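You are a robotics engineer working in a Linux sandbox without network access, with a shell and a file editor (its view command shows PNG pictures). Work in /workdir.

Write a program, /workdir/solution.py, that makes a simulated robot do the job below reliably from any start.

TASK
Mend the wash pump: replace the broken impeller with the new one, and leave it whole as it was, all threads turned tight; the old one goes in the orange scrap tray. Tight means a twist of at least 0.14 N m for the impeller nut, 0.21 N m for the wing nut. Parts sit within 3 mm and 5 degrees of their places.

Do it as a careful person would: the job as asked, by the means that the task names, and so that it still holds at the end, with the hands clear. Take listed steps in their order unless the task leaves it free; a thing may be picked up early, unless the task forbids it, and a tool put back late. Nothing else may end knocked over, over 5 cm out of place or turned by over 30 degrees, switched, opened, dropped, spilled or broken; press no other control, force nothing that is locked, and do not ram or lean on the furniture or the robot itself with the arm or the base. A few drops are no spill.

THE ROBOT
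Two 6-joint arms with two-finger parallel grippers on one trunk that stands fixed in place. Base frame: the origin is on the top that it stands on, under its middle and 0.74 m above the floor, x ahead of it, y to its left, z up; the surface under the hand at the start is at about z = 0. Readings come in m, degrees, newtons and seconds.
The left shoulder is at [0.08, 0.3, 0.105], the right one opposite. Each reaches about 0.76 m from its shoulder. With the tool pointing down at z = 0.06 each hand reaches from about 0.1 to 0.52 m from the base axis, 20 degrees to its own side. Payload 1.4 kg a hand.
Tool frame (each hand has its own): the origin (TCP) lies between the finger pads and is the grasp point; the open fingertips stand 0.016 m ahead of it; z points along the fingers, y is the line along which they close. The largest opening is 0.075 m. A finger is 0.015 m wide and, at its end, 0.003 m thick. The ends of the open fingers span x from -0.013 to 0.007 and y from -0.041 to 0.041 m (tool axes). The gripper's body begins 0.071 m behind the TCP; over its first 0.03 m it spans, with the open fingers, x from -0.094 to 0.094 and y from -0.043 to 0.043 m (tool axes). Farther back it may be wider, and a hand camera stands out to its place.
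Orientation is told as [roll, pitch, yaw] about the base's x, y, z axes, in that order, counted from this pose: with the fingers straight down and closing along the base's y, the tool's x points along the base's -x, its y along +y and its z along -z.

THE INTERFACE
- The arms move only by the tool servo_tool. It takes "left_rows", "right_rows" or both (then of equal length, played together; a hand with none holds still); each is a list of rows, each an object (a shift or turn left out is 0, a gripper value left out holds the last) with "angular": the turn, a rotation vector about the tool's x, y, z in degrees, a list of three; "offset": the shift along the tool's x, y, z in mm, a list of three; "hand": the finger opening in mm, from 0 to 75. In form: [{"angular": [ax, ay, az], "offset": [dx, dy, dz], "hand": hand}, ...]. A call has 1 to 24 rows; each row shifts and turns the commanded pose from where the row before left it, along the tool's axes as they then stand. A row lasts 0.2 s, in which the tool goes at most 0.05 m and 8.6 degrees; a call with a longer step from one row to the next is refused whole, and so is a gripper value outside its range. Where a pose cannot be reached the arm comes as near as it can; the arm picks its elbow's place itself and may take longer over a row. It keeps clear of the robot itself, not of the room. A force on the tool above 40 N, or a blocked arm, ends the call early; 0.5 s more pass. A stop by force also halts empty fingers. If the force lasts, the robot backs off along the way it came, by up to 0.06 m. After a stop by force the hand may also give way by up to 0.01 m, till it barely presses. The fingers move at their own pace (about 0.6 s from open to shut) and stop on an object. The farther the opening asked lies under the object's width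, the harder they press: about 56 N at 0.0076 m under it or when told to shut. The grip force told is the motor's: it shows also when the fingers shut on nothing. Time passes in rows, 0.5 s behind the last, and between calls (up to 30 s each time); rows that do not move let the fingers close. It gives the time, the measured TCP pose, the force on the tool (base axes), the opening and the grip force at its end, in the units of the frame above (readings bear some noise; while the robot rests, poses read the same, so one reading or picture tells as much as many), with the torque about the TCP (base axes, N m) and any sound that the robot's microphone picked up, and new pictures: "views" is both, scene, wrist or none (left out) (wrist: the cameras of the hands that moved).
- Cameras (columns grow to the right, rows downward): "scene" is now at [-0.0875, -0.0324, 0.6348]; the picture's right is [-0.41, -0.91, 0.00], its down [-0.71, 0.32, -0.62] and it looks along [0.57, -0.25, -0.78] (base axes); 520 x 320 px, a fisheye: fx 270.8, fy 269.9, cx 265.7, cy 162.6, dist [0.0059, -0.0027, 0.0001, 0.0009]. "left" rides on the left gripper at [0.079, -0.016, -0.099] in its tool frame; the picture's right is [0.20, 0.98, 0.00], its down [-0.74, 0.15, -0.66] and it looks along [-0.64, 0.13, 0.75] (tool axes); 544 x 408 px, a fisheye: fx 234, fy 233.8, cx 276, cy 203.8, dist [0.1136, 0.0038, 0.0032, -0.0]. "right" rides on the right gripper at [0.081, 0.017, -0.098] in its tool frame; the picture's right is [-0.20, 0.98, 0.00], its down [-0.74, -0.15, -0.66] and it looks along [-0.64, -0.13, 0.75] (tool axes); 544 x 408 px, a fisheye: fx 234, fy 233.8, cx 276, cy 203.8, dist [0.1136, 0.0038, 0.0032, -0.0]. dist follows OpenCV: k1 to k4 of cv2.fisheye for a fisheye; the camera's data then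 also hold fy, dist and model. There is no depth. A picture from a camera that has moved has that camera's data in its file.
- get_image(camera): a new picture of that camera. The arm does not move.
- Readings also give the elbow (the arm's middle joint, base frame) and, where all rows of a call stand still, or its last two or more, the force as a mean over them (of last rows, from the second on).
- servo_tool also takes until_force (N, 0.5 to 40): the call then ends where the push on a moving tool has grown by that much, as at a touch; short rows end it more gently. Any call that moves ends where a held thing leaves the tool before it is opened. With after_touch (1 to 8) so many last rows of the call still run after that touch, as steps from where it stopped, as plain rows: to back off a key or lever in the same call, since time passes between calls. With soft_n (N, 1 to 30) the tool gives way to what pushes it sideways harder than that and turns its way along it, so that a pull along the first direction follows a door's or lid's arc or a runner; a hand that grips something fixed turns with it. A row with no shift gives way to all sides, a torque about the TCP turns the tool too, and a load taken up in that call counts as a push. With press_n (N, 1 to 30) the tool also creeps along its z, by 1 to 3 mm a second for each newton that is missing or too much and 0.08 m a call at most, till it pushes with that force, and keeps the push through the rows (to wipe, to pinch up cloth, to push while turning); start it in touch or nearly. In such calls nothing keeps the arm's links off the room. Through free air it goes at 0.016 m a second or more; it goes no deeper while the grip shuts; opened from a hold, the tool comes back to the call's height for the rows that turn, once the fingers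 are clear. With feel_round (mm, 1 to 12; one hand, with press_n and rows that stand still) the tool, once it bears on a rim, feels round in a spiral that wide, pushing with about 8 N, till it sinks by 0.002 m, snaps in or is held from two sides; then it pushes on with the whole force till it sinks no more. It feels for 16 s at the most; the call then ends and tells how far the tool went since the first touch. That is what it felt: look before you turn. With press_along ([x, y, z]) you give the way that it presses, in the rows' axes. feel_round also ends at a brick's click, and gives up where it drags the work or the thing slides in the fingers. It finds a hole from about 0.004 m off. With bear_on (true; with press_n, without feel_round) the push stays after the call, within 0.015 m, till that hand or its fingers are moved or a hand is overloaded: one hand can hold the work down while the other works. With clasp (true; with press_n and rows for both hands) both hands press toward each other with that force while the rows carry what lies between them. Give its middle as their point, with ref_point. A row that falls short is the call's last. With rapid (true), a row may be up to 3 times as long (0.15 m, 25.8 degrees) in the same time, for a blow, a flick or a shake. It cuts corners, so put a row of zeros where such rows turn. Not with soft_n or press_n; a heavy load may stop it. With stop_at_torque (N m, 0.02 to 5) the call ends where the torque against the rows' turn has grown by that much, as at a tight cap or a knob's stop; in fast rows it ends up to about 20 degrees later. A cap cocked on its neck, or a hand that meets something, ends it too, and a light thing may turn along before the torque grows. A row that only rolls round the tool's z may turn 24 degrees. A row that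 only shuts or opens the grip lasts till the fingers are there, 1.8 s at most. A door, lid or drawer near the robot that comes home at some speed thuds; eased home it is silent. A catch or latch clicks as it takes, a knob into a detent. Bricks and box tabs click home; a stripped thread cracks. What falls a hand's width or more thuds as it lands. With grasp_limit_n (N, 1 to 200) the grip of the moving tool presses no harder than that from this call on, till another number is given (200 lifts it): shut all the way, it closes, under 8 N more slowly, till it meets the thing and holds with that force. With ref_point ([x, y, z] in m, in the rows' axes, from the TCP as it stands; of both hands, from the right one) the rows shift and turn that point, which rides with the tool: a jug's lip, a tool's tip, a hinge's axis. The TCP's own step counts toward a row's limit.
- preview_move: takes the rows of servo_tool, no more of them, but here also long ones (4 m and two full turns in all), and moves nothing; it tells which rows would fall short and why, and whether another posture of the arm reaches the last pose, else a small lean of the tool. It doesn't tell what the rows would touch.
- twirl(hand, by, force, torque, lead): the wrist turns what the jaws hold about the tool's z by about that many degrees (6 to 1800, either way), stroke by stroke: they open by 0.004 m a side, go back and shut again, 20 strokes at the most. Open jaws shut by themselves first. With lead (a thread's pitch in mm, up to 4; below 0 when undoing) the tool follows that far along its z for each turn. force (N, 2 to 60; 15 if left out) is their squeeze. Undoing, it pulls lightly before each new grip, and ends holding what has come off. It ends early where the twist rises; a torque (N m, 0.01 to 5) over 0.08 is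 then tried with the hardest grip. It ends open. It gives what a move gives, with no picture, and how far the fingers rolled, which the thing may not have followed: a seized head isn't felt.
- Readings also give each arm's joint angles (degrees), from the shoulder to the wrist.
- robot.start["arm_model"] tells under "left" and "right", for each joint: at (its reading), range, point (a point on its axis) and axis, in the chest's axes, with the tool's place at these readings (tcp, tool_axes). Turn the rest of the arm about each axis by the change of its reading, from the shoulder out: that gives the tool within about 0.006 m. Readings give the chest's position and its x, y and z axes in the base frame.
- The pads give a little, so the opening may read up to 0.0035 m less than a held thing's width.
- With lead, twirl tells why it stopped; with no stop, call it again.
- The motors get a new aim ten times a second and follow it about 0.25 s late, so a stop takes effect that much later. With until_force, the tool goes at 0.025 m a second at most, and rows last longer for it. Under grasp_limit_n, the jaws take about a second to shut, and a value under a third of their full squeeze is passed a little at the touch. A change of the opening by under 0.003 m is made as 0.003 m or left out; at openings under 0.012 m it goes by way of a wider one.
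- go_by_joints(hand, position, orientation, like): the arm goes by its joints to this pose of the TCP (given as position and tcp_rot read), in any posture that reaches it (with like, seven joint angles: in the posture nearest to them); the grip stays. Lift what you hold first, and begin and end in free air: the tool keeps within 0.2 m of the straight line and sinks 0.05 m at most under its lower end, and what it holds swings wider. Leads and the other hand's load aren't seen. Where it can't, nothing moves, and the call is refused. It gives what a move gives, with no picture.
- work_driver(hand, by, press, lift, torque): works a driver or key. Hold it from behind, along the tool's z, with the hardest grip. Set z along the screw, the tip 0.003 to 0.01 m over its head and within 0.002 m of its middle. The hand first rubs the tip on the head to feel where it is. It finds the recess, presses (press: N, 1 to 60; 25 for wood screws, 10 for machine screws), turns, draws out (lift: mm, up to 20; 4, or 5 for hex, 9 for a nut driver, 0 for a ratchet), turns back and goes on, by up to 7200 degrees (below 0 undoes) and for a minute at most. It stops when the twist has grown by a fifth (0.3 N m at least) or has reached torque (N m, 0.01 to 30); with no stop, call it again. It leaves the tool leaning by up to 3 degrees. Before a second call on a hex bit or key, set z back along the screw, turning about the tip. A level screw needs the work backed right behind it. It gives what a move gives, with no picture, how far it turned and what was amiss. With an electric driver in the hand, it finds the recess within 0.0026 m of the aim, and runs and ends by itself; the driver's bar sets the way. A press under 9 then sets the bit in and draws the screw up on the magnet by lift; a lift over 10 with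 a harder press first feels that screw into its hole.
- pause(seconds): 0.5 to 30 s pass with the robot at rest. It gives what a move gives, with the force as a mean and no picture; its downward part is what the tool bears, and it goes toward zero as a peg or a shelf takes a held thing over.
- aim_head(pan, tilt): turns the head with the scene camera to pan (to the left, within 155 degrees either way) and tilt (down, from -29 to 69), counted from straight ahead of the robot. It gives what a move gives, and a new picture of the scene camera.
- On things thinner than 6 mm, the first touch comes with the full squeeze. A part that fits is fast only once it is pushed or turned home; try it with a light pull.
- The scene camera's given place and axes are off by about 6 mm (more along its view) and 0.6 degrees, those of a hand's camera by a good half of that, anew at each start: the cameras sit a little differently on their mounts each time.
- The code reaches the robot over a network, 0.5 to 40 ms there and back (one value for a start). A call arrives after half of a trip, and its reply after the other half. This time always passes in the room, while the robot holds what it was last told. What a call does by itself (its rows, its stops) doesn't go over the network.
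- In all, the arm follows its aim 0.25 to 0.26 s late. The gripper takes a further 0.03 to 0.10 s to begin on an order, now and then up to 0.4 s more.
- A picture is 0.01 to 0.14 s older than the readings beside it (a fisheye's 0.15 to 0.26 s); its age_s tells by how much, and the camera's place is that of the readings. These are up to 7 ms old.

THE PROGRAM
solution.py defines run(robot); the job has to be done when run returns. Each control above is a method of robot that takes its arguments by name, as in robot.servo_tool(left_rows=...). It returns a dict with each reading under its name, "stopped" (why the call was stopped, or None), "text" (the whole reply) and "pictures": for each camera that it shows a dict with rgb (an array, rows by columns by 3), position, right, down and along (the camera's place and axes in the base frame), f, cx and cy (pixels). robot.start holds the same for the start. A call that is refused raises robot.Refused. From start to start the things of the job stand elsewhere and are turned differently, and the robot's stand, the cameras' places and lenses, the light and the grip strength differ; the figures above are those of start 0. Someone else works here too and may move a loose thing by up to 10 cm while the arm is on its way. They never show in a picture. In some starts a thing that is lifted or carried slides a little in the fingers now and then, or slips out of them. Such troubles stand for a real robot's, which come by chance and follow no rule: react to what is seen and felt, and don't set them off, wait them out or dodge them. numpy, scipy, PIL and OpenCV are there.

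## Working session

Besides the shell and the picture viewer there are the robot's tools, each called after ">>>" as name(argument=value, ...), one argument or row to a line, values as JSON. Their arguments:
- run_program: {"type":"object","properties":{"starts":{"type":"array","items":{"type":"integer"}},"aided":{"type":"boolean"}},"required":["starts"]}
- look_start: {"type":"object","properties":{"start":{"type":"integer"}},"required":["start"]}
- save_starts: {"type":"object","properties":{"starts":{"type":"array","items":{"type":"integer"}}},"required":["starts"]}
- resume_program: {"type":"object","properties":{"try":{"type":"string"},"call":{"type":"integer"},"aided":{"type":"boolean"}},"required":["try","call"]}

Start 0 reads:
t: 0.0
left_position: [0.3969, 0.2973, 0.1324]
left_tcp_rot: [-0.4, 0.2, 0.3]
left_wrist_force: [-0.8, -0.5, -0.2]
left_wrist_torque: [0.01, 0.0, -0.02]
left_opening: 0.075
left_grasp_force: 0.1
left_joint angles: [0.2, 24.8, 0.0, 72.6, 82.7, 89.6, 0.5]
left_elbow: [0.191, 0.2991, 0.3448]
right_position: [0.399, -0.2982, 0.1311]
right_tcp_rot: [0.1, -0.4, -0.4]
right_wrist_force: [0.5, -0.6, 0.1]
right_wrist_torque: [0.02, -0.01, 0.02]
right_opening: 0.075
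right_grasp_force: 0.1
right_joint angles: [0.2, 24.8, 0.0, 72.8, 82.0, 89.9, 0.5]
right_elbow: [0.1911, -0.3, 0.345]
chest position: [0.0001, 0.0001, 0.105]
chest axes: [[1.0, 0.0, 0.0], [0.0, 1.0, 0.0], [0.0, 0.0, 1.0]]
head pan, tilt: [-24.1, 51.3]
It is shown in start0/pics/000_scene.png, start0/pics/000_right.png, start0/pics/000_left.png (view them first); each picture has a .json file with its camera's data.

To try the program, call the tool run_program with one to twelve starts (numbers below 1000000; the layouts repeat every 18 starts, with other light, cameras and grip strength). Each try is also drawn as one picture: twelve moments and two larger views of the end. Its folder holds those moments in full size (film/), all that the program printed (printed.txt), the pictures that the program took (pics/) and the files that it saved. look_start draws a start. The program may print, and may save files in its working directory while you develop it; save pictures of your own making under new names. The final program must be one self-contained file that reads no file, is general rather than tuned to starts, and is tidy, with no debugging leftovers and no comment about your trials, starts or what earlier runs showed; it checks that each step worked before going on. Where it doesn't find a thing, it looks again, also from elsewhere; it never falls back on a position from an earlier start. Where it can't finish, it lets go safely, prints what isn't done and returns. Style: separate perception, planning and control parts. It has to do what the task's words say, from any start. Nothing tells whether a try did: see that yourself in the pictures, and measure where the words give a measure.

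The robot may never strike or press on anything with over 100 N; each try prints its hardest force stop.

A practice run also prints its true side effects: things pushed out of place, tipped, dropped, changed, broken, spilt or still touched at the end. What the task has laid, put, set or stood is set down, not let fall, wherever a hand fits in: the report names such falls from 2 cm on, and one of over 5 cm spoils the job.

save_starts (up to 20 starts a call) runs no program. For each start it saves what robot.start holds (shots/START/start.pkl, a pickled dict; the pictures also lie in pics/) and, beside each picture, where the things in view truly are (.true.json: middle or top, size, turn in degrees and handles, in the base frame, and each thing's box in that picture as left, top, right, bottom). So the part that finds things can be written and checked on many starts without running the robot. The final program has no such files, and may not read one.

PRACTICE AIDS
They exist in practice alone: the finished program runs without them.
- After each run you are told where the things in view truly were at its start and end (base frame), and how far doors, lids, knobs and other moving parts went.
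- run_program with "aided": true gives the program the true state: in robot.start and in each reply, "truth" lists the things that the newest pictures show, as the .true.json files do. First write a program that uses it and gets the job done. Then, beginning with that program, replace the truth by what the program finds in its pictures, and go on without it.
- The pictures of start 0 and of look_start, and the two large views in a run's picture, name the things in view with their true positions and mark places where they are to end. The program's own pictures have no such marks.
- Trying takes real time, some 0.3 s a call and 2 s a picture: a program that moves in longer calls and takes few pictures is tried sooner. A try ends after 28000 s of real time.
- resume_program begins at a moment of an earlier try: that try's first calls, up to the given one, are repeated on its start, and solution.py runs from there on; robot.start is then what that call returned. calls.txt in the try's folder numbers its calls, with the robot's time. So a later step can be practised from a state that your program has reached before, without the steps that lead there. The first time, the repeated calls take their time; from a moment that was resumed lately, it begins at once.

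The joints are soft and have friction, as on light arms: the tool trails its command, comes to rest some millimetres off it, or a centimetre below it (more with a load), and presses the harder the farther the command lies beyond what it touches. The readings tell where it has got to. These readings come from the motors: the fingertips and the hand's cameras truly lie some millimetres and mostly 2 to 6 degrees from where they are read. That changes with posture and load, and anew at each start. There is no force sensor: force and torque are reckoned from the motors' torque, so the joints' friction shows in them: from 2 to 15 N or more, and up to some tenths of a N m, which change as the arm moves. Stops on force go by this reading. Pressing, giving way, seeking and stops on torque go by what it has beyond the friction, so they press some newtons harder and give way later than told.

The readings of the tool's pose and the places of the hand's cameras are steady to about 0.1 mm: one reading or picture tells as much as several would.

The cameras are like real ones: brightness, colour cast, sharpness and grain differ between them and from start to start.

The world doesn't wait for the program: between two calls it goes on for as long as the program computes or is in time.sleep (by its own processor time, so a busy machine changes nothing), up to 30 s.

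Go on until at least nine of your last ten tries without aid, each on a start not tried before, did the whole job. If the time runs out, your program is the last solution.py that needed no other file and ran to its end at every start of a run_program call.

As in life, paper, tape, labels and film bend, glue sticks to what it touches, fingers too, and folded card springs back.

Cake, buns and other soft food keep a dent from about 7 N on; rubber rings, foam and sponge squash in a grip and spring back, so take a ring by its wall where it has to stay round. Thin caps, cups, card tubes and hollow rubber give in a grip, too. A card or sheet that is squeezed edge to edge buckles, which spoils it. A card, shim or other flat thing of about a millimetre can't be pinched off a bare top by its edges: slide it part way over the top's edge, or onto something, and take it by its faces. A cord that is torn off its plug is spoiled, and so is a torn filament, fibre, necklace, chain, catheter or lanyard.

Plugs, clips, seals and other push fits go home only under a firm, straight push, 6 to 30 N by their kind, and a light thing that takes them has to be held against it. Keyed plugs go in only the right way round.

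```bash
cd /workdir; ls -laR . | head -50; cat start0/pics/*.json; nproc; free -g
```

```text
.:
total 16
drwxr-xr-x  4 agent agent 4096 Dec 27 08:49 .
drwxr-xr-x 22 root  root  4096 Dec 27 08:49 ..
drwxr-xr-x  2 agent agent 4096 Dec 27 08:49 pics
drwxr-xr-x  3 agent agent 4096 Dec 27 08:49 start0

./pics:
total 8
drwxr-xr-x 2 agent agent 4096 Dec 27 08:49 .
drwxr-xr-x 4 agent agent 4096 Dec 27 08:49 ..

./start0:
total 12
drwxr-xr-x 3 agent agent 4096 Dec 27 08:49 .
drwxr-xr-x 4 agent agent 4096 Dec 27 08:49 ..
drwxr-xr-x 2 agent agent 4096 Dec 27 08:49 pics

./start0/pics:
total 916
drwxr-xr-x 2 agent agent   4096 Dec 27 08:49 .
drwxr-xr-x 3 agent agent   4096 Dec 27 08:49 ..
-rw-r--r-- 1 agent agent    272 Jan  1  1970 000_left.json
-rw-r--r-- 1 agent agent 277067 Jan  1  1970 000_left.png
-rw-r--r-- 1 agent agent    271 Jan  1  1970 000_right.json
-rw-r--r-- 1 agent agent 325377 Jan  1  1970 000_right.png
-rw-r--r-- 1 agent agent    277 Jan  1  1970 000_scene.json
-rw-r--r-- 1 agent agent 308915 Jan  1  1970 000_scene.png
{"position": [0.3189, 0.2813, 0.2316], "right": [-0.2096, 0.9778, -0.0051], "down": [0.7393, 0.1618, 0.6536], "along": [0.6399, 0.1332, -0.7568], "f": 234.0, "cx": 276.0, "cy": 203.8, "fy": 233.8, "dist": [0.1136, 0.0038, 0.0032, -0.0], "model": "fisheye", "age_s": 0.198}{"position": [0.3176, -0.2815, 0.2292], "right": [0.2082, 0.9781, 0.0042], "down": [0.7331, -0.159, 0.6613], "along": [0.6474, -0.1345, -0.7501], "f": 234.0, "cx": 276.0, "cy": 203.8, "fy": 233.8, "dist": [0.1136, 0.0038, 0.0032, -0.0], "model": "fisheye", "age_s": 0.21}{"position": [-0.0875, -0.0324, 0.6348], "right": [-0.4076, -0.9132, 0.0], "down": [-0.7131, 0.3183, -0.6247], "along": [0.5704, -0.2546, -0.7809], "f": 270.8, "cx": 265.7, "cy": 162.6, "fy": 269.9, "dist": [0.0059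, -0.0027, 0.0001, 0.0009], "model": "fisheye", "age_s": 0.155}2
               total        used        free      shared  buff/cache   available
Mem:               3           0           3           0           0           3
Swap:              0           0           0
```

View /workdir/start0/pics/000_scene.png

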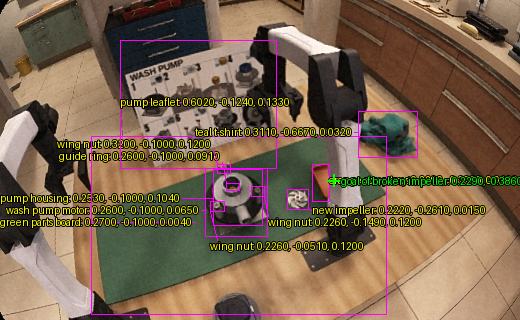

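View /workdir/start0/pics/000_right.png

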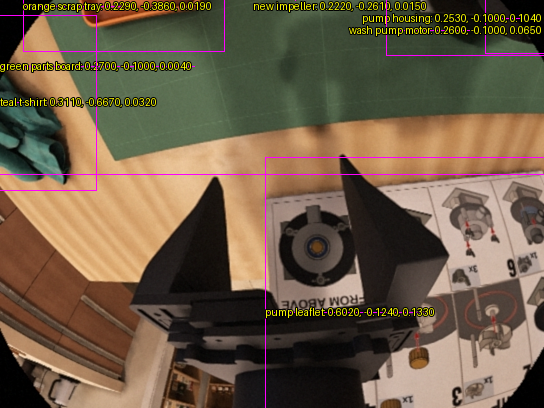

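View /workdir/start0/pics/000_left.png

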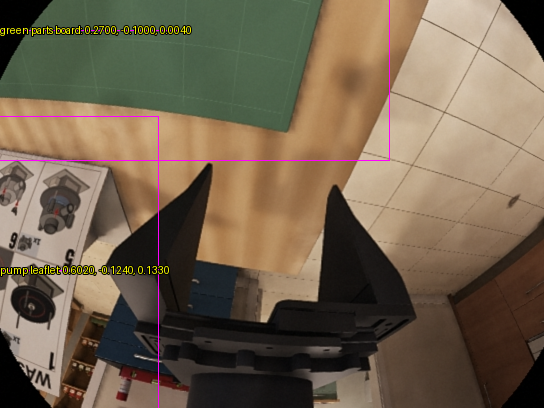

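>>> save_starts(
  starts=[0,1,2,3,4,5,6,7,8,9,10,11,12,13,14,15,16,17],
)

```text
shots/0: start.pkl, pics/000_scene.true.json, pics/000_right.true.json, pics/000_left.true.json
shots/1: start.pkl, pics/000_scene.true.json, pics/000_right.true.json, pics/000_left.true.json
shots/2: start.pkl, pics/000_scene.true.json, pics/000_right.true.json, pics/000_left.true.json
shots/3: start.pkl, pics/000_scene.true.json, pics/000_right.true.json, pics/000_left.true.json
shots/4: start.pkl, pics/000_scene.true.json, pics/000_right.true.json, pics/000_left.true.json
shots/5: start.pkl, pics/000_scene.true.json, pics/000_right.true.json, pics/000_left.true.json
shots/6: start.pkl, pics/000_scene.true.json, pics/000_right.true.json, pics/000_left.true.json
shots/7: start.pkl, pics/000_scene.true.json, pics/000_right.true.json, pics/000_left.true.json
shots/8: start.pkl, pics/000_scene.true.json, pics/000_right.true.json, pics/000_left.true.json
shots/9: start.pkl, pics/000_scene.true.json, pics/000_right.true.json, pics/000_left.true.json
shots/10: start.pkl, pics/000_scene.true.json, pics/000_right.true.json, pics/000_left.true.json
shots/11: start.pkl, pics/000_scene.true.json, pics/000_right.true.json, pics/000_left.true.json
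shots/12: start.pkl, pics/000_scene.true.json, pics/000_right.true.json, pics/000_left.true.json
shots/13: start.pkl, pics/000_scene.true.json, pics/000_right.true.json, pics/000_left.true.json
shots/14: start.pkl, pics/000_scene.true.json, pics/000_right.true.json, pics/000_left.true.json
shots/15: start.pkl, pics/000_scene.true.json, pics/000_right.true.json, pics/000_left.true.json
shots/16: start.pkl, pics/000_scene.true.json, pics/000_right.true.json, pics/000_left.true.json
shots/17: start.pkl, pics/000_scene.true.json, pics/000_right.true.json, pics/000_left.true.json
```

```bash
cd /workdir; ls shots/0 shots/0/pics; cat shots/0/pics/000_scene.true.json; echo; python3 -c "
import pickle
d=pickle.load(open('shots/0/start.pkl','rb'))
for k,v in d.items():
    if k=='pictures':
        for c,p in v.items():
            print(c,{a:(b if a!='rgb' else b.shape) for a,b in p.items()})
    else: print(k,':',v)
"; python3 -c "import cv2,scipy,numpy,sys;print(cv2.__version__,scipy.__version__,numpy.__version__,sys.version)"; pip list 2>/dev/null
```

```text
shots/0:
pics
start.pkl

shots/0/pics:
000_left.json
000_left.png
000_left.true.json
000_right.json
000_right.png
000_right.true.json
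000_scene.json
000_scene.png
000_scene.true.json
{"time_s": 0.0, "things": [{"name": "new impeller", "centre": [0.222, -0.261, 0.015], "size": [0.054, 0.054, 0.013], "yaw": 57.0, "tilt": 0, "foot_top_z": [0.008, 0.021], "box": [287, 189, 308, 209]}, {"name": "guide ring", "centre": [0.26, -0.1, 0.091], "size": [0.076, 0.076, 0.034], "yaw": -90.0, "tilt": 0, "foot_top_z": [0.074, 0.108], "box": [226, 183, 239, 190]}, {"name": "pump housing", "centre": [0.253, -0.1, 0.104], "size": [0.115, 0.15, 0.06], "yaw": -90.0, "tilt": 0, "foot_top_z": [0.074, 0.134], "box": [213, 169, 262, 225]}, {"name": "wing nut", "centre": [0.32, -0.1, 0.12], "size": [0.032, 0.015, 0.02], "yaw": -90.0, "tilt": 0, "foot_top_z": [0.11, 0.13], "box": [217, 164, 230, 173]}, {"name": "wing nut", "centre": [0.226, -0.051, 0.12], "size": [0.032, 0.015, 0.02], "yaw": -90.0, "tilt": 0, "foot_top_z": [0.11, 0.13], "box": [210, 201, 224, 211]}, {"name": "wing nut", "centre": [0.226, -0.149, 0.12], "size": [0.032, 0.015, 0.02], "yaw": -90.0, "tilt": 0, "foot_top_z": [0.11, 0.13], "box": [251, 186, 264, 196]}, {"name": "scrap", "top": [0.229, -0.386, 0.012], "size": [0.104, 0.104], "yaw": 171.0}, {"name": "orange scrap tray", "centre": [0.229, -0.386, 0.019], "size": [0.11, 0.11, 0.022], "yaw": 171.0, "tilt": 0, "foot_top_z": [0.008, 0.03], "box": [312, 164, 329, 201]}, {"name": "wash pump motor", "centre": [0.26, -0.1, 0.065], "size": [0.144, 0.144, 0.113], "yaw": -90.0, "tilt": 0, "foot_top_z": [0.008, 0.121], "box": [205, 168, 267, 236]}, {"name": "pump leaflet", "centre": [0.602, -0.124, 0.133], "size": [0.42, 0.193, 0.265], "yaw": -90.0, "tilt": 0, "foot_top_z": [0.0, 0.265], "box": [120, 40, 276, 168]}, {"name": "green parts board", "centre": [0.27, -0.1, 0.004], "size": [0.82, 0.29, 0.008], "yaw": -90.0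, "tilt": 0, "foot_top_z": [0.0, 0.008], "box": [91, 136, 386, 314]}, {"name": "teal t-shirt", "centre": [0.311, -0.667, 0.032], "corners": [[0.355, -0.568, 0.002], [0.211, -0.738, 0.004], [0.26, -0.768, 0.004], [0.428, -0.62, 0.008]], "top_z": 0.111, "own_corners": [[0.315, -0.746, 0.001], [0.307, -0.674, 0.001], [0.409, -0.618, 0.001], [0.234, -0.722, 0.001]], "lies_open": 0.21, "neck": [0.333, -0.583, 0.005], "box": [358, 111, 417, 157]}]}
stopped : None
text : t: 0.0
left_position: [0.3969, 0.2973, 0.1324]
left_tcp_rot: [-0.4, 0.2, 0.3]
left_wrist_force: [-0.8, -0.5, -0.2]
left_wrist_torque: [0.01, 0.0, -0.02]
left_opening: 0.075
left_grasp_force: 0.1
left_joint angles: [0.2, 24.8, 0.0, 72.6, 82.7, 89.6, 0.5]
left_elbow: [0.191, 0.2991, 0.3448]
right_position: [0.399, -0.2982, 0.1311]
right_tcp_rot: [0.1, -0.4, -0.4]
right_wrist_force: [0.5, -0.6, 0.1]
right_wrist_torque: [0.02, -0.01, 0.02]
right_opening: 0.075
right_grasp_force: 0.1
right_joint angles: [0.2, 24.8, 0.0, 72.8, 82.0, 89.9, 0.5]
right_elbow: [0.1911, -0.3, 0.345]
chest position: [0.0001, 0.0001, 0.105]
chest axes: [[1.0, 0.0, 0.0], [0.0, 1.0, 0.0], [0.0, 0.0, 1.0]]
head pan, tilt: [-24.1, 51.3]
t : 0.0
left_position : [0.3969, 0.2973, 0.1324]
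left_tcp_rot : [-0.4, 0.2, 0.3]
left_wrist_force : [-0.8, -0.5, -0.2]
left_wrist_torque : [0.01, 0.0, -0.02]
left_opening : 0.075
left_grasp_force : 0.1
left_joint angles : [0.2, 24.8, 0.0, 72.6, 82.7, 89.6, 0.5]
left_elbow : [0.191, 0.2991, 0.3448]
right_position : [0.399, -0.2982, 0.1311]
right_tcp_rot : [0.1, -0.4, -0.4]
right_wrist_force : [0.5, -0.6, 0.1]
right_wrist_torque : [0.02, -0.01, 0.02]
right_opening : 0.075
right_grasp_force : 0.1
right_joint angles : [0.2, 24.8, 0.0, 72.8, 82.0, 89.9, 0.5]
right_elbow : [0.1911, -0.3, 0.345]
chest position : [0.0001, 0.0001, 0.105]
chest axes : [[1.0, 0.0, 0.0], [0.0, 1.0, 0.0], [0.0, 0.0, 1.0]]
head pan, tilt : [-24.1, 51.3]
scene {'position': array([-0.0875, -0.0324,  0.6348]), 'right': array([-0.4076, -0.9132,  0.    ]), 'down': array([-0.7131,  0.3183, -0.6247]), 'along': array([ 0.5704, -0.2546, -0.7809]), 'f': 270.8, 'cx': 265.7, 'cy': 162.6, 'fy': 269.9, 'dist': array([ 0.0059, -0.0027,  0.0001,  0.0009]), 'model': 'fisheye', 'age_s': 0.155, 'rgb': (320, 520, 3)}
right {'position': array([ 0.3176, -0.2815,  0.2292]), 'right': array([0.2082, 0.9781, 0.0042]), 'down': array([ 0.7331, -0.159 ,  0.6613]), 'along': array([ 0.6474, -0.1345, -0.7501]), 'f': 234.0, 'cx': 276.0, 'cy': 203.8, 'fy': 233.8, 'dist': array([ 0.1136,  0.0038,  0.0032, -0.    ]), 'model': 'fisheye', 'age_s': 0.21, 'rgb': (408, 544, 3)}
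left {'position': array([0.3189, 0.2813, 0.2316]), 'right': array([-0.2096,  0.9778, -0.0051]), 'down': array([0.7393, 0.1618, 0.6536]), 'along': array([ 0.6399,  0.1332, -0.7568]), 'f': 234.0, 'cx': 276.0, 'cy': 203.8, 'fy': 233.8, 'dist': array([ 0.1136,  0.0038,  0.0032, -0.    ]), 'model': 'fisheye', 'age_s': 0.198, 'rgb': (408, 544, 3)}
arm_model : {'left': {'at': [0.21, 24.81, 0.0, 72.63, 82.73, 89.63, 0.54], 'range': [[-148.0, 173.0], [-88.0, 118.0], [0.0, 0.0], [2.0, 175.0], [-88.0, 88.0], [2.0, 178.0], [-118.0, 118.0]], 'point': [[0.06, 0.3, -0.0409], [0.08, 0.2999, 0.0], [0.08, 0.2999, 0.0], [0.1908, 0.2995, 0.2397], [0.4415, 0.2986, 0.2674], [0.4808, 0.2984, 0.1933], [0.4412, 0.2984, 0.1581]], 'axis': [[0.0, 0.0, -1.0], [0.0037, 1.0, 0.0], [0.0, 0.0, 0.0], [0.0037, 1.0, 0.0], [0.0037, 1.0, 0.0], [1.0, -0.0037, -0.0029], [0.0029, 0.0064, 1.0]], 'slides': [False, False, False, False, False, False, False], 'tcp': [0.3968, 0.2973, 0.0273], 'tool_axes': [[-1.0, -0.0058, 0.003], [-0.0058, 1.0, -0.0064], [-0.0029, -0.0064, -1.0]]}, 'right': {'at': [0.18, 24.82, 0.0, 72.82, 81.98, 89.87, 0.54], 'range': [[-148.0, 173.0], [-88.0, 118.0], [0.0, 0.0], [2.0, 175.0], [-88.0, 88.0], [2.0, 178.0], [-118.0, 118.0]], 'point': [[0.06, -0.3, -0.0409], [0.08, -0.2999, 0.0], [0.08, -0.2999, 0.0], [0.1908, -0.2996, 0.2397], [0.4416, -0.2988, 0.2665], [0.4816, -0.2987, 0.1928], [0.4423, -0.2987, 0.1573]], 'axis': [[0.0, 0.0, 1.0], [-0.0031, 1.0, 0.0], [0.0, 0.0, 0.0], [-0.0031, 1.0, 0.0], [-0.0031, 1.0, 0.0], [-1.0, -0.0031, -0.0067], [0.0066, 0.0022, -1.0]], 'slides': [False, False, False, False, False, False, False], 'tcp': [0.3992, -0.2982, 0.026], 'tool_axes': [[-1.0, 0.0063, -0.0066], [0.0063, 1.0, 0.0022], [0.0066, 0.0022, -1.0]]}}
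4.12.0 1.16.1 2.3.5 3.13.15 (main, Aug  5 2026, 12:25:43) [GCC 15.3.0]
```

```bash
cd /workdir; cat > montage.py <<'E'
import sys, cv2, numpy as np
def montage(files, out, cols=3, scale=1.0, crop=None):
    ims=[]
    for f in files:
        im=cv2.imread(f)
        if crop: im=im[crop[1]:crop[3],crop[0]:crop[2]]
        im=cv2.resize(im,None,fx=scale,fy=scale,interpolation=cv2.INTER_CUBIC)
        cv2.putText(im,'/'.join(f.split('/')[-3:])[-28:],(3,14),0,0.45,(0,255,255),1)
        ims.append(im)
    h=max(i.shape[0] for i in ims); w=max(i.shape[1] for i in ims)
    rows=(len(ims)+cols-1)//cols
    M=np.zeros((rows*h,cols*w,3),np.uint8)
    for k,i in enumerate(ims):
        M[(k//cols)*h:(k//cols)*h+i.shape[0],(k%cols)*w:(k%cols)*w+i.shape[1]]=i
    cv2.imwrite(out,M)
if __name__=='__main__':
    montage(sys.argv[4:],sys.argv[1],int(sys.argv[2]),float(sys.argv[3]))
E
mkdir -p v; python3 montage.py v/m.png 3 1 shots/{0..8}/pics/000_scene.png; python3 montage.py v/m2.png 3 1 shots/{9..17}/pics/000_scene.png;  python3 montage.py v/a.png 1 3 shots/0/pics/000_scene.png
python3 - <<'E'
import json
for s in range(18):
    t=json.load(open(f'/workdir/shots/{s}/pics/000_scene.true.json'))
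    print(s)
    for x in t['things']:
        print('   ',x['name'],x.get('centre',x.get('top')),x.get('yaw'),x.get('size'))
E
```

```text
0
    new impeller [0.222, -0.261, 0.015] 57.0 [0.054, 0.054, 0.013]
    guide ring [0.26, -0.1, 0.091] -90.0 [0.076, 0.076, 0.034]
    pump housing [0.253, -0.1, 0.104] -90.0 [0.115, 0.15, 0.06]
    wing nut [0.32, -0.1, 0.12] -90.0 [0.032, 0.015, 0.02]
    wing nut [0.226, -0.051, 0.12] -90.0 [0.032, 0.015, 0.02]
    wing nut [0.226, -0.149, 0.12] -90.0 [0.032, 0.015, 0.02]
    scrap [0.229, -0.386, 0.012] 171.0 [0.104, 0.104]
    orange scrap tray [0.229, -0.386, 0.019] 171.0 [0.11, 0.11, 0.022]
    wash pump motor [0.26, -0.1, 0.065] -90.0 [0.144, 0.144, 0.113]
    pump leaflet [0.602, -0.124, 0.133] -90.0 [0.42, 0.193, 0.265]
    green parts board [0.27, -0.1, 0.004] -90.0 [0.82, 0.29, 0.008]
    teal t-shirt [0.311, -0.667, 0.032] None None
1
    new impeller [0.136, -0.203, 0.015] -54.0 [0.054, 0.054, 0.013]
    guide ring [0.26, 0.0, 0.091] -90.0 [0.076, 0.076, 0.034]
    pump housing [0.253, 0.0, 0.104] -90.0 [0.115, 0.15, 0.06]
    wing nut [0.32, 0.0, 0.12] -90.0 [0.032, 0.015, 0.02]
    wing nut [0.226, 0.049, 0.12] -90.0 [0.032, 0.015, 0.02]
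    wing nut [0.226, -0.049, 0.12] -90.0 [0.032, 0.015, 0.02]
    scrap [0.25, -0.31, 0.012] -90.0 [0.104, 0.104]
    orange scrap tray [0.25, -0.31, 0.019] -90.0 [0.11, 0.11, 0.022]
    teal t-shirt [0.311, -0.567, 0.032] None None
    wash pump motor [0.26, 0.0, 0.065] -90.0 [0.144, 0.144, 0.113]
    green parts board [0.27, 0.0, 0.004] -90.0 [0.82, 0.29, 0.008]
    pump leaflet [0.595, 0.0, 0.133] -90.0 [0.42, 0.193, 0.265]
2
    new impeller [0.289, -0.155, 0.015] 44.0 [0.054, 0.054, 0.013]
    guide ring [0.26, 0.0, 0.091] -90.0 [0.076, 0.076, 0.034]
    pump housing [0.253, 0.0, 0.104] -90.0 [0.115, 0.15, 0.06]
    wing nut [0.32, 0.0, 0.12] -90.0 [0.032, 0.015, 0.02]
    wing nut [0.226, 0.049, 0.12] -90.0 [0.032, 0.015, 0.02]
    wing nut [0.226, -0.049, 0.12] -90.0 [0.032, 0.015, 0.02]
    scrap [0.25, -0.31, 0.012] -90.0 [0.104, 0.104]
    orange scrap tray [0.25, -0.31, 0.019] -90.0 [0.11, 0.11, 0.022]
    teal t-shirt [0.311, -0.567, 0.032] None None
    wash pump motor [0.26, 0.0, 0.065] -90.0 [0.144, 0.144, 0.113]
    green parts board [0.27, 0.0, 0.004] -90.0 [0.82, 0.29, 0.008]
    pump leaflet [0.6, -0.013, 0.133] -89.0 [0.42, 0.193, 0.265]
3
    new impeller [0.14, -0.174, 0.015] 14.0 [0.054, 0.054, 0.013]
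    guide ring [0.26, 0.0, 0.091] -90.0 [0.076, 0.076, 0.034]
    pump housing [0.253, 0.0, 0.104] -90.0 [0.115, 0.15, 0.06]
    wing nut [0.32, 0.0, 0.12] -90.0 [0.032, 0.015, 0.02]
    wing nut [0.226, 0.049, 0.12] -90.0 [0.032, 0.015, 0.02]
    wing nut [0.226, -0.049, 0.12] -90.0 [0.032, 0.015, 0.02]
    scrap [0.269, -0.258, 0.012] 36.0 [0.104, 0.104]
    orange scrap tray [0.269, -0.258, 0.019] 36.0 [0.11, 0.11, 0.022]
    teal t-shirt [0.311, -0.567, 0.032] None None
    wash pump motor [0.26, 0.0, 0.065] -90.0 [0.144, 0.144, 0.113]
    green parts board [0.27, 0.0, 0.004] -90.0 [0.82, 0.29, 0.008]
    pump leaflet [0.603, 0.003, 0.133] -90.0 [0.42, 0.193, 0.265]
4
    new impeller [0.132, -0.069, 0.015] -125.0 [0.054, 0.054, 0.013]
    pump housing [0.253, 0.0, 0.104] -90.0 [0.115, 0.15, 0.06]
    wing nut [0.32, 0.0, 0.12] -90.0 [0.032, 0.015, 0.02]
    wing nut [0.226, 0.049, 0.12] -90.0 [0.032, 0.015, 0.02]
    wing nut [0.226, -0.049, 0.12] -90.0 [0.032, 0.015, 0.02]
    scrap [0.25, -0.31, 0.012] -90.0 [0.104, 0.104]
    orange scrap tray [0.25, -0.31, 0.019] -90.0 [0.11, 0.11, 0.022]
    teal t-shirt [0.311, -0.567, 0.032] None None
    pump leaflet [0.596, 0.024, 0.133] -91.0 [0.42, 0.193, 0.265]
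    wash pump motor [0.26, 0.0, 0.065] -90.0 [0.144, 0.144, 0.113]
    green parts board [0.27, 0.0, 0.004] -90.0 [0.82, 0.29, 0.008]
5
    new impeller [0.254, -0.142, 0.015] -99.0 [0.054, 0.054, 0.013]
    guide ring [0.26, 0.05, 0.091] -90.0 [0.076, 0.076, 0.034]
    pump housing [0.253, 0.05, 0.104] -90.0 [0.115, 0.15, 0.06]
    wing nut [0.32, 0.05, 0.12] -90.0 [0.032, 0.015, 0.02]
    wing nut [0.226, 0.099, 0.12] -90.0 [0.032, 0.015, 0.02]
    wing nut [0.226, 0.001, 0.12] -90.0 [0.032, 0.015, 0.02]
    scrap [0.25, -0.26, 0.012] -90.0 [0.104, 0.104]
    orange scrap tray [0.25, -0.26, 0.019] -90.0 [0.11, 0.11, 0.022]
    teal t-shirt [0.311, -0.517, 0.032] None None
    wash pump motor [0.26, 0.05, 0.065] -90.0 [0.144, 0.144, 0.113]
    green parts board [0.27, 0.05, 0.004] -90.0 [0.82, 0.29, 0.008]
    pump leaflet [0.595, 0.05, 0.133] -90.0 [0.42, 0.193, 0.265]
6
    new impeller [0.103, -0.129, 0.011] -145.0 [0.054, 0.054, 0.013]
    guide ring [0.26, 0.0, 0.091] -90.0 [0.076, 0.076, 0.034]
    pump housing [0.253, 0.0, 0.104] -90.0 [0.115, 0.15, 0.06]
    wing nut [0.32, 0.0, 0.12] -90.0 [0.032, 0.015, 0.02]
    wing nut [0.226, 0.049, 0.12] -90.0 [0.032, 0.015, 0.02]
    wing nut [0.226, -0.049, 0.12] -90.0 [0.032, 0.015, 0.02]
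    scrap [0.246, -0.258, 0.012] -8.0 [0.104, 0.104]
    orange scrap tray [0.246, -0.258, 0.019] -8.0 [0.11, 0.11, 0.022]
    teal t-shirt [0.311, -0.567, 0.032] None None
    wash pump motor [0.26, 0.0, 0.065] -90.0 [0.144, 0.144, 0.113]
    green parts board [0.27, 0.0, 0.004] -90.0 [0.82, 0.29, 0.008]
    pump leaflet [0.595, 0.0, 0.133] -90.0 [0.42, 0.193, 0.265]
7
    new impeller [0.244, -0.212, 0.015] -5.0 [0.054, 0.054, 0.013]
    pump housing [0.253, 0.0, 0.104] -90.0 [0.115, 0.15, 0.06]
    wing nut [0.32, 0.0, 0.12] -90.0 [0.032, 0.015, 0.02]
    wing nut [0.226, 0.049, 0.12] -90.0 [0.032, 0.015, 0.02]
    wing nut [0.226, -0.049, 0.12] -90.0 [0.032, 0.015, 0.02]
    scrap [0.25, -0.31, 0.012] -90.0 [0.104, 0.104]
    orange scrap tray [0.25, -0.31, 0.019] -90.0 [0.11, 0.11, 0.022]
    teal t-shirt [0.311, -0.567, 0.032] None None
    wash pump motor [0.26, 0.0, 0.065] -90.0 [0.144, 0.144, 0.113]
    green parts board [0.27, 0.0, 0.004] -90.0 [0.82, 0.29, 0.008]
    pump leaflet [0.595, 0.0, 0.133] -90.0 [0.42, 0.193, 0.265]
8
    new impeller [0.236, -0.201, 0.015] 69.0 [0.054, 0.054, 0.013]
    pump housing [0.253, 0.0, 0.104] -90.0 [0.115, 0.15, 0.06]
    wing nut [0.32, 0.0, 0.12] -90.0 [0.032, 0.015, 0.02]
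    wing nut [0.226, 0.049, 0.12] -90.0 [0.032, 0.015, 0.02]
    wing nut [0.226, -0.049, 0.12] -90.0 [0.032, 0.015, 0.02]
    scrap [0.25, -0.31, 0.012] -90.0 [0.104, 0.104]
    orange scrap tray [0.25, -0.31, 0.019] -90.0 [0.11, 0.11, 0.022]
    teal t-shirt [0.311, -0.567, 0.032] None None
    wash pump motor [0.26, 0.0, 0.065] -90.0 [0.144, 0.144, 0.113]
    green parts board [0.27, 0.0, 0.004] -90.0 [0.82, 0.29, 0.008]
    pump leaflet [0.595, 0.009, 0.133] -92.0 [0.42, 0.193, 0.265]
9
    new impeller [0.195, -0.141, 0.015] -71.0 [0.054, 0.054, 0.013]
    guide ring [0.26, 0.0, 0.091] -90.0 [0.076, 0.076, 0.034]
    pump housing [0.253, 0.0, 0.104] -90.0 [0.115, 0.15, 0.06]
    wing nut [0.32, 0.0, 0.12] -90.0 [0.032, 0.015, 0.02]
    wing nut [0.226, 0.049, 0.12] -90.0 [0.032, 0.015, 0.02]
    wing nut [0.226, -0.049, 0.12] -90.0 [0.032, 0.015, 0.02]
    scrap [0.25, -0.31, 0.012] -90.0 [0.104, 0.104]
    orange scrap tray [0.25, -0.31, 0.019] -90.0 [0.11, 0.11, 0.022]
    teal t-shirt [0.311, -0.567, 0.032] None None
    pump leaflet [0.605, -0.059, 0.133] -90.0 [0.42, 0.193, 0.265]
    wash pump motor [0.26, 0.0, 0.065] -90.0 [0.144, 0.144, 0.113]
    green parts board [0.27, 0.0, 0.004] -90.0 [0.82, 0.29, 0.008]
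10
    new impeller [0.16, -0.152, 0.015] 124.0 [0.054, 0.054, 0.013]
    guide ring [0.26, 0.0, 0.091] -90.0 [0.076, 0.076, 0.034]
    pump housing [0.253, 0.0, 0.104] -90.0 [0.115, 0.15, 0.06]
    wing nut [0.32, 0.0, 0.12] -90.0 [0.032, 0.015, 0.02]
    wing nut [0.226, 0.049, 0.12] -90.0 [0.032, 0.015, 0.02]
    wing nut [0.226, -0.049, 0.12] -90.0 [0.032, 0.015, 0.02]
    scrap [0.25, -0.31, 0.012] -90.0 [0.104, 0.104]
    orange scrap tray [0.25, -0.31, 0.019] -90.0 [0.11, 0.11, 0.022]
    teal t-shirt [0.311, -0.567, 0.032] None None
    wash pump motor [0.26, 0.0, 0.065] -90.0 [0.144, 0.144, 0.113]
    green parts board [0.27, 0.0, 0.004] -90.0 [0.82, 0.29, 0.008]
    pump leaflet [0.599, -0.013, 0.133] -91.0 [0.42, 0.193, 0.265]
11
    new impeller [0.175, -0.125, 0.015] 91.0 [0.054, 0.054, 0.013]
    guide ring [0.26, 0.0, 0.091] -90.0 [0.076, 0.076, 0.034]
    pump housing [0.253, 0.0, 0.104] -90.0 [0.115, 0.15, 0.06]
    wing nut [0.32, 0.0, 0.12] -90.0 [0.032, 0.015, 0.02]
    wing nut [0.226, 0.049, 0.12] -90.0 [0.032, 0.015, 0.02]
    wing nut [0.226, -0.049, 0.12] -90.0 [0.032, 0.015, 0.02]
    scrap [0.261, -0.26, 0.012] -34.0 [0.104, 0.104]
    orange scrap tray [0.261, -0.26, 0.019] -34.0 [0.11, 0.11, 0.022]
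    pump leaflet [0.597, -0.073, 0.133] -89.0 [0.42, 0.193, 0.265]
    teal t-shirt [0.311, -0.567, 0.032] None None
    wash pump motor [0.26, 0.0, 0.065] -90.0 [0.144, 0.144, 0.113]
    green parts board [0.27, 0.0, 0.004] -90.0 [0.82, 0.29, 0.008]
12
    new impeller [0.18, -0.237, 0.015] -119.0 [0.054, 0.054, 0.013]
    pump housing [0.253, -0.1, 0.104] -90.0 [0.115, 0.15, 0.06]
    wing nut [0.32, -0.1, 0.12] -90.0 [0.032, 0.015, 0.02]
    wing nut [0.226, -0.051, 0.12] -90.0 [0.032, 0.015, 0.02]
    wing nut [0.226, -0.149, 0.12] -90.0 [0.032, 0.015, 0.02]
    scrap [0.217, -0.398, 0.012] -97.0 [0.104, 0.104]
    orange scrap tray [0.217, -0.398, 0.019] -97.0 [0.11, 0.11, 0.022]
    wash pump motor [0.26, -0.1, 0.065] -90.0 [0.144, 0.144, 0.113]
    green parts board [0.27, -0.1, 0.004] -90.0 [0.82, 0.29, 0.008]
    pump leaflet [0.595, -0.1, 0.133] -90.0 [0.42, 0.193, 0.265]
    teal t-shirt [0.311, -0.667, 0.032] None None
13
    new impeller [0.228, -0.179, 0.015] -29.0 [0.054, 0.054, 0.013]
    guide ring [0.26, -0.05, 0.091] -90.0 [0.076, 0.076, 0.034]
    pump housing [0.253, -0.05, 0.104] -90.0 [0.115, 0.15, 0.06]
    wing nut [0.32, -0.05, 0.12] -90.0 [0.032, 0.015, 0.02]
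    wing nut [0.226, -0.001, 0.12] -90.0 [0.032, 0.015, 0.02]
    wing nut [0.226, -0.099, 0.12] -90.0 [0.032, 0.015, 0.02]
    scrap [0.25, -0.36, 0.012] -90.0 [0.104, 0.104]
    orange scrap tray [0.25, -0.36, 0.019] -90.0 [0.11, 0.11, 0.022]
    pump leaflet [0.598, -0.138, 0.133] -91.0 [0.42, 0.193, 0.265]
    wash pump motor [0.26, -0.05, 0.065] -90.0 [0.144, 0.144, 0.113]
    green parts board [0.27, -0.05, 0.004] -90.0 [0.82, 0.29, 0.008]
    teal t-shirt [0.311, -0.617, 0.032] None None
14
    new impeller [0.113, -0.094, 0.012] 128.0 [0.054, 0.054, 0.013]
    guide ring [0.26, 0.0, 0.091] -90.0 [0.076, 0.076, 0.034]
    pump housing [0.253, 0.0, 0.104] -90.0 [0.115, 0.15, 0.06]
    wing nut [0.32, 0.0, 0.12] -90.0 [0.032, 0.015, 0.02]
    wing nut [0.226, 0.049, 0.12] -90.0 [0.032, 0.015, 0.02]
    wing nut [0.226, -0.049, 0.12] -90.0 [0.032, 0.015, 0.02]
    scrap [0.25, -0.31, 0.012] -90.0 [0.104, 0.104]
    orange scrap tray [0.25, -0.31, 0.019] -90.0 [0.11, 0.11, 0.022]
    teal t-shirt [0.311, -0.567, 0.032] None None
    pump leaflet [0.596, 0.021, 0.133] -91.0 [0.42, 0.193, 0.265]
    wash pump motor [0.26, 0.0, 0.065] -90.0 [0.144, 0.144, 0.113]
    green parts board [0.27, 0.0, 0.004] -90.0 [0.82, 0.29, 0.008]
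15
    new impeller [0.138, -0.025, 0.015] 31.0 [0.054, 0.054, 0.013]
    guide ring [0.26, 0.05, 0.091] -90.0 [0.076, 0.076, 0.034]
    pump housing [0.253, 0.05, 0.104] -90.0 [0.115, 0.15, 0.06]
    wing nut [0.32, 0.05, 0.12] -90.0 [0.032, 0.015, 0.02]
    wing nut [0.226, 0.099, 0.12] -90.0 [0.032, 0.015, 0.02]
    wing nut [0.226, 0.001, 0.12] -90.0 [0.032, 0.015, 0.02]
    scrap [0.206, -0.212, 0.012] -86.0 [0.104, 0.104]
    orange scrap tray [0.206, -0.212, 0.019] -86.0 [0.11, 0.11, 0.022]
    teal t-shirt [0.311, -0.517, 0.032] None None
    wash pump motor [0.26, 0.05, 0.065] -90.0 [0.144, 0.144, 0.113]
    green parts board [0.27, 0.05, 0.004] -90.0 [0.82, 0.29, 0.008]
    pump leaflet [0.595, 0.043, 0.133] -87.0 [0.42, 0.193, 0.265]
16
    new impeller [0.277, -0.107, 0.015] -112.0 [0.054, 0.054, 0.013]
    guide ring [0.26, 0.05, 0.091] -90.0 [0.076, 0.076, 0.034]
    pump housing [0.253, 0.05, 0.104] -90.0 [0.115, 0.15, 0.06]
    wing nut [0.32, 0.05, 0.12] -90.0 [0.032, 0.015, 0.02]
    wing nut [0.226, 0.099, 0.12] -90.0 [0.032, 0.015, 0.02]
    wing nut [0.226, 0.001, 0.12] -90.0 [0.032, 0.015, 0.02]
    scrap [0.25, -0.26, 0.012] -90.0 [0.104, 0.104]
    orange scrap tray [0.25, -0.26, 0.019] -90.0 [0.11, 0.11, 0.022]
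    teal t-shirt [0.311, -0.517, 0.032] None None
    wash pump motor [0.26, 0.05, 0.065] -90.0 [0.144, 0.144, 0.113]
    green parts board [0.27, 0.05, 0.004] -90.0 [0.82, 0.29, 0.008]
    pump leaflet [0.597, 0.058, 0.133] -92.0 [0.42, 0.193, 0.265]
17
    new impeller [0.245, -0.137, 0.015] 38.0 [0.054, 0.054, 0.013]
    guide ring [0.26, 0.0, 0.091] -90.0 [0.076, 0.076, 0.034]
    pump housing [0.253, 0.0, 0.104] -90.0 [0.115, 0.15, 0.06]
    wing nut [0.32, 0.0, 0.12] -90.0 [0.032, 0.015, 0.02]
    wing nut [0.226, 0.049, 0.12] -90.0 [0.032, 0.015, 0.02]
    wing nut [0.226, -0.049, 0.12] -90.0 [0.032, 0.015, 0.02]
    scrap [0.25, -0.31, 0.012] -90.0 [0.104, 0.104]
    orange scrap tray [0.25, -0.31, 0.019] -90.0 [0.11, 0.11, 0.022]
    teal t-shirt [0.311, -0.567, 0.032] None None
    pump leaflet [0.595, 0.024, 0.133] -92.0 [0.42, 0.193, 0.265]
    wash pump motor [0.26, 0.0, 0.065] -90.0 [0.144, 0.144, 0.113]
    green parts board [0.27, 0.0, 0.004] -90.0 [0.82, 0.29, 0.008]
```

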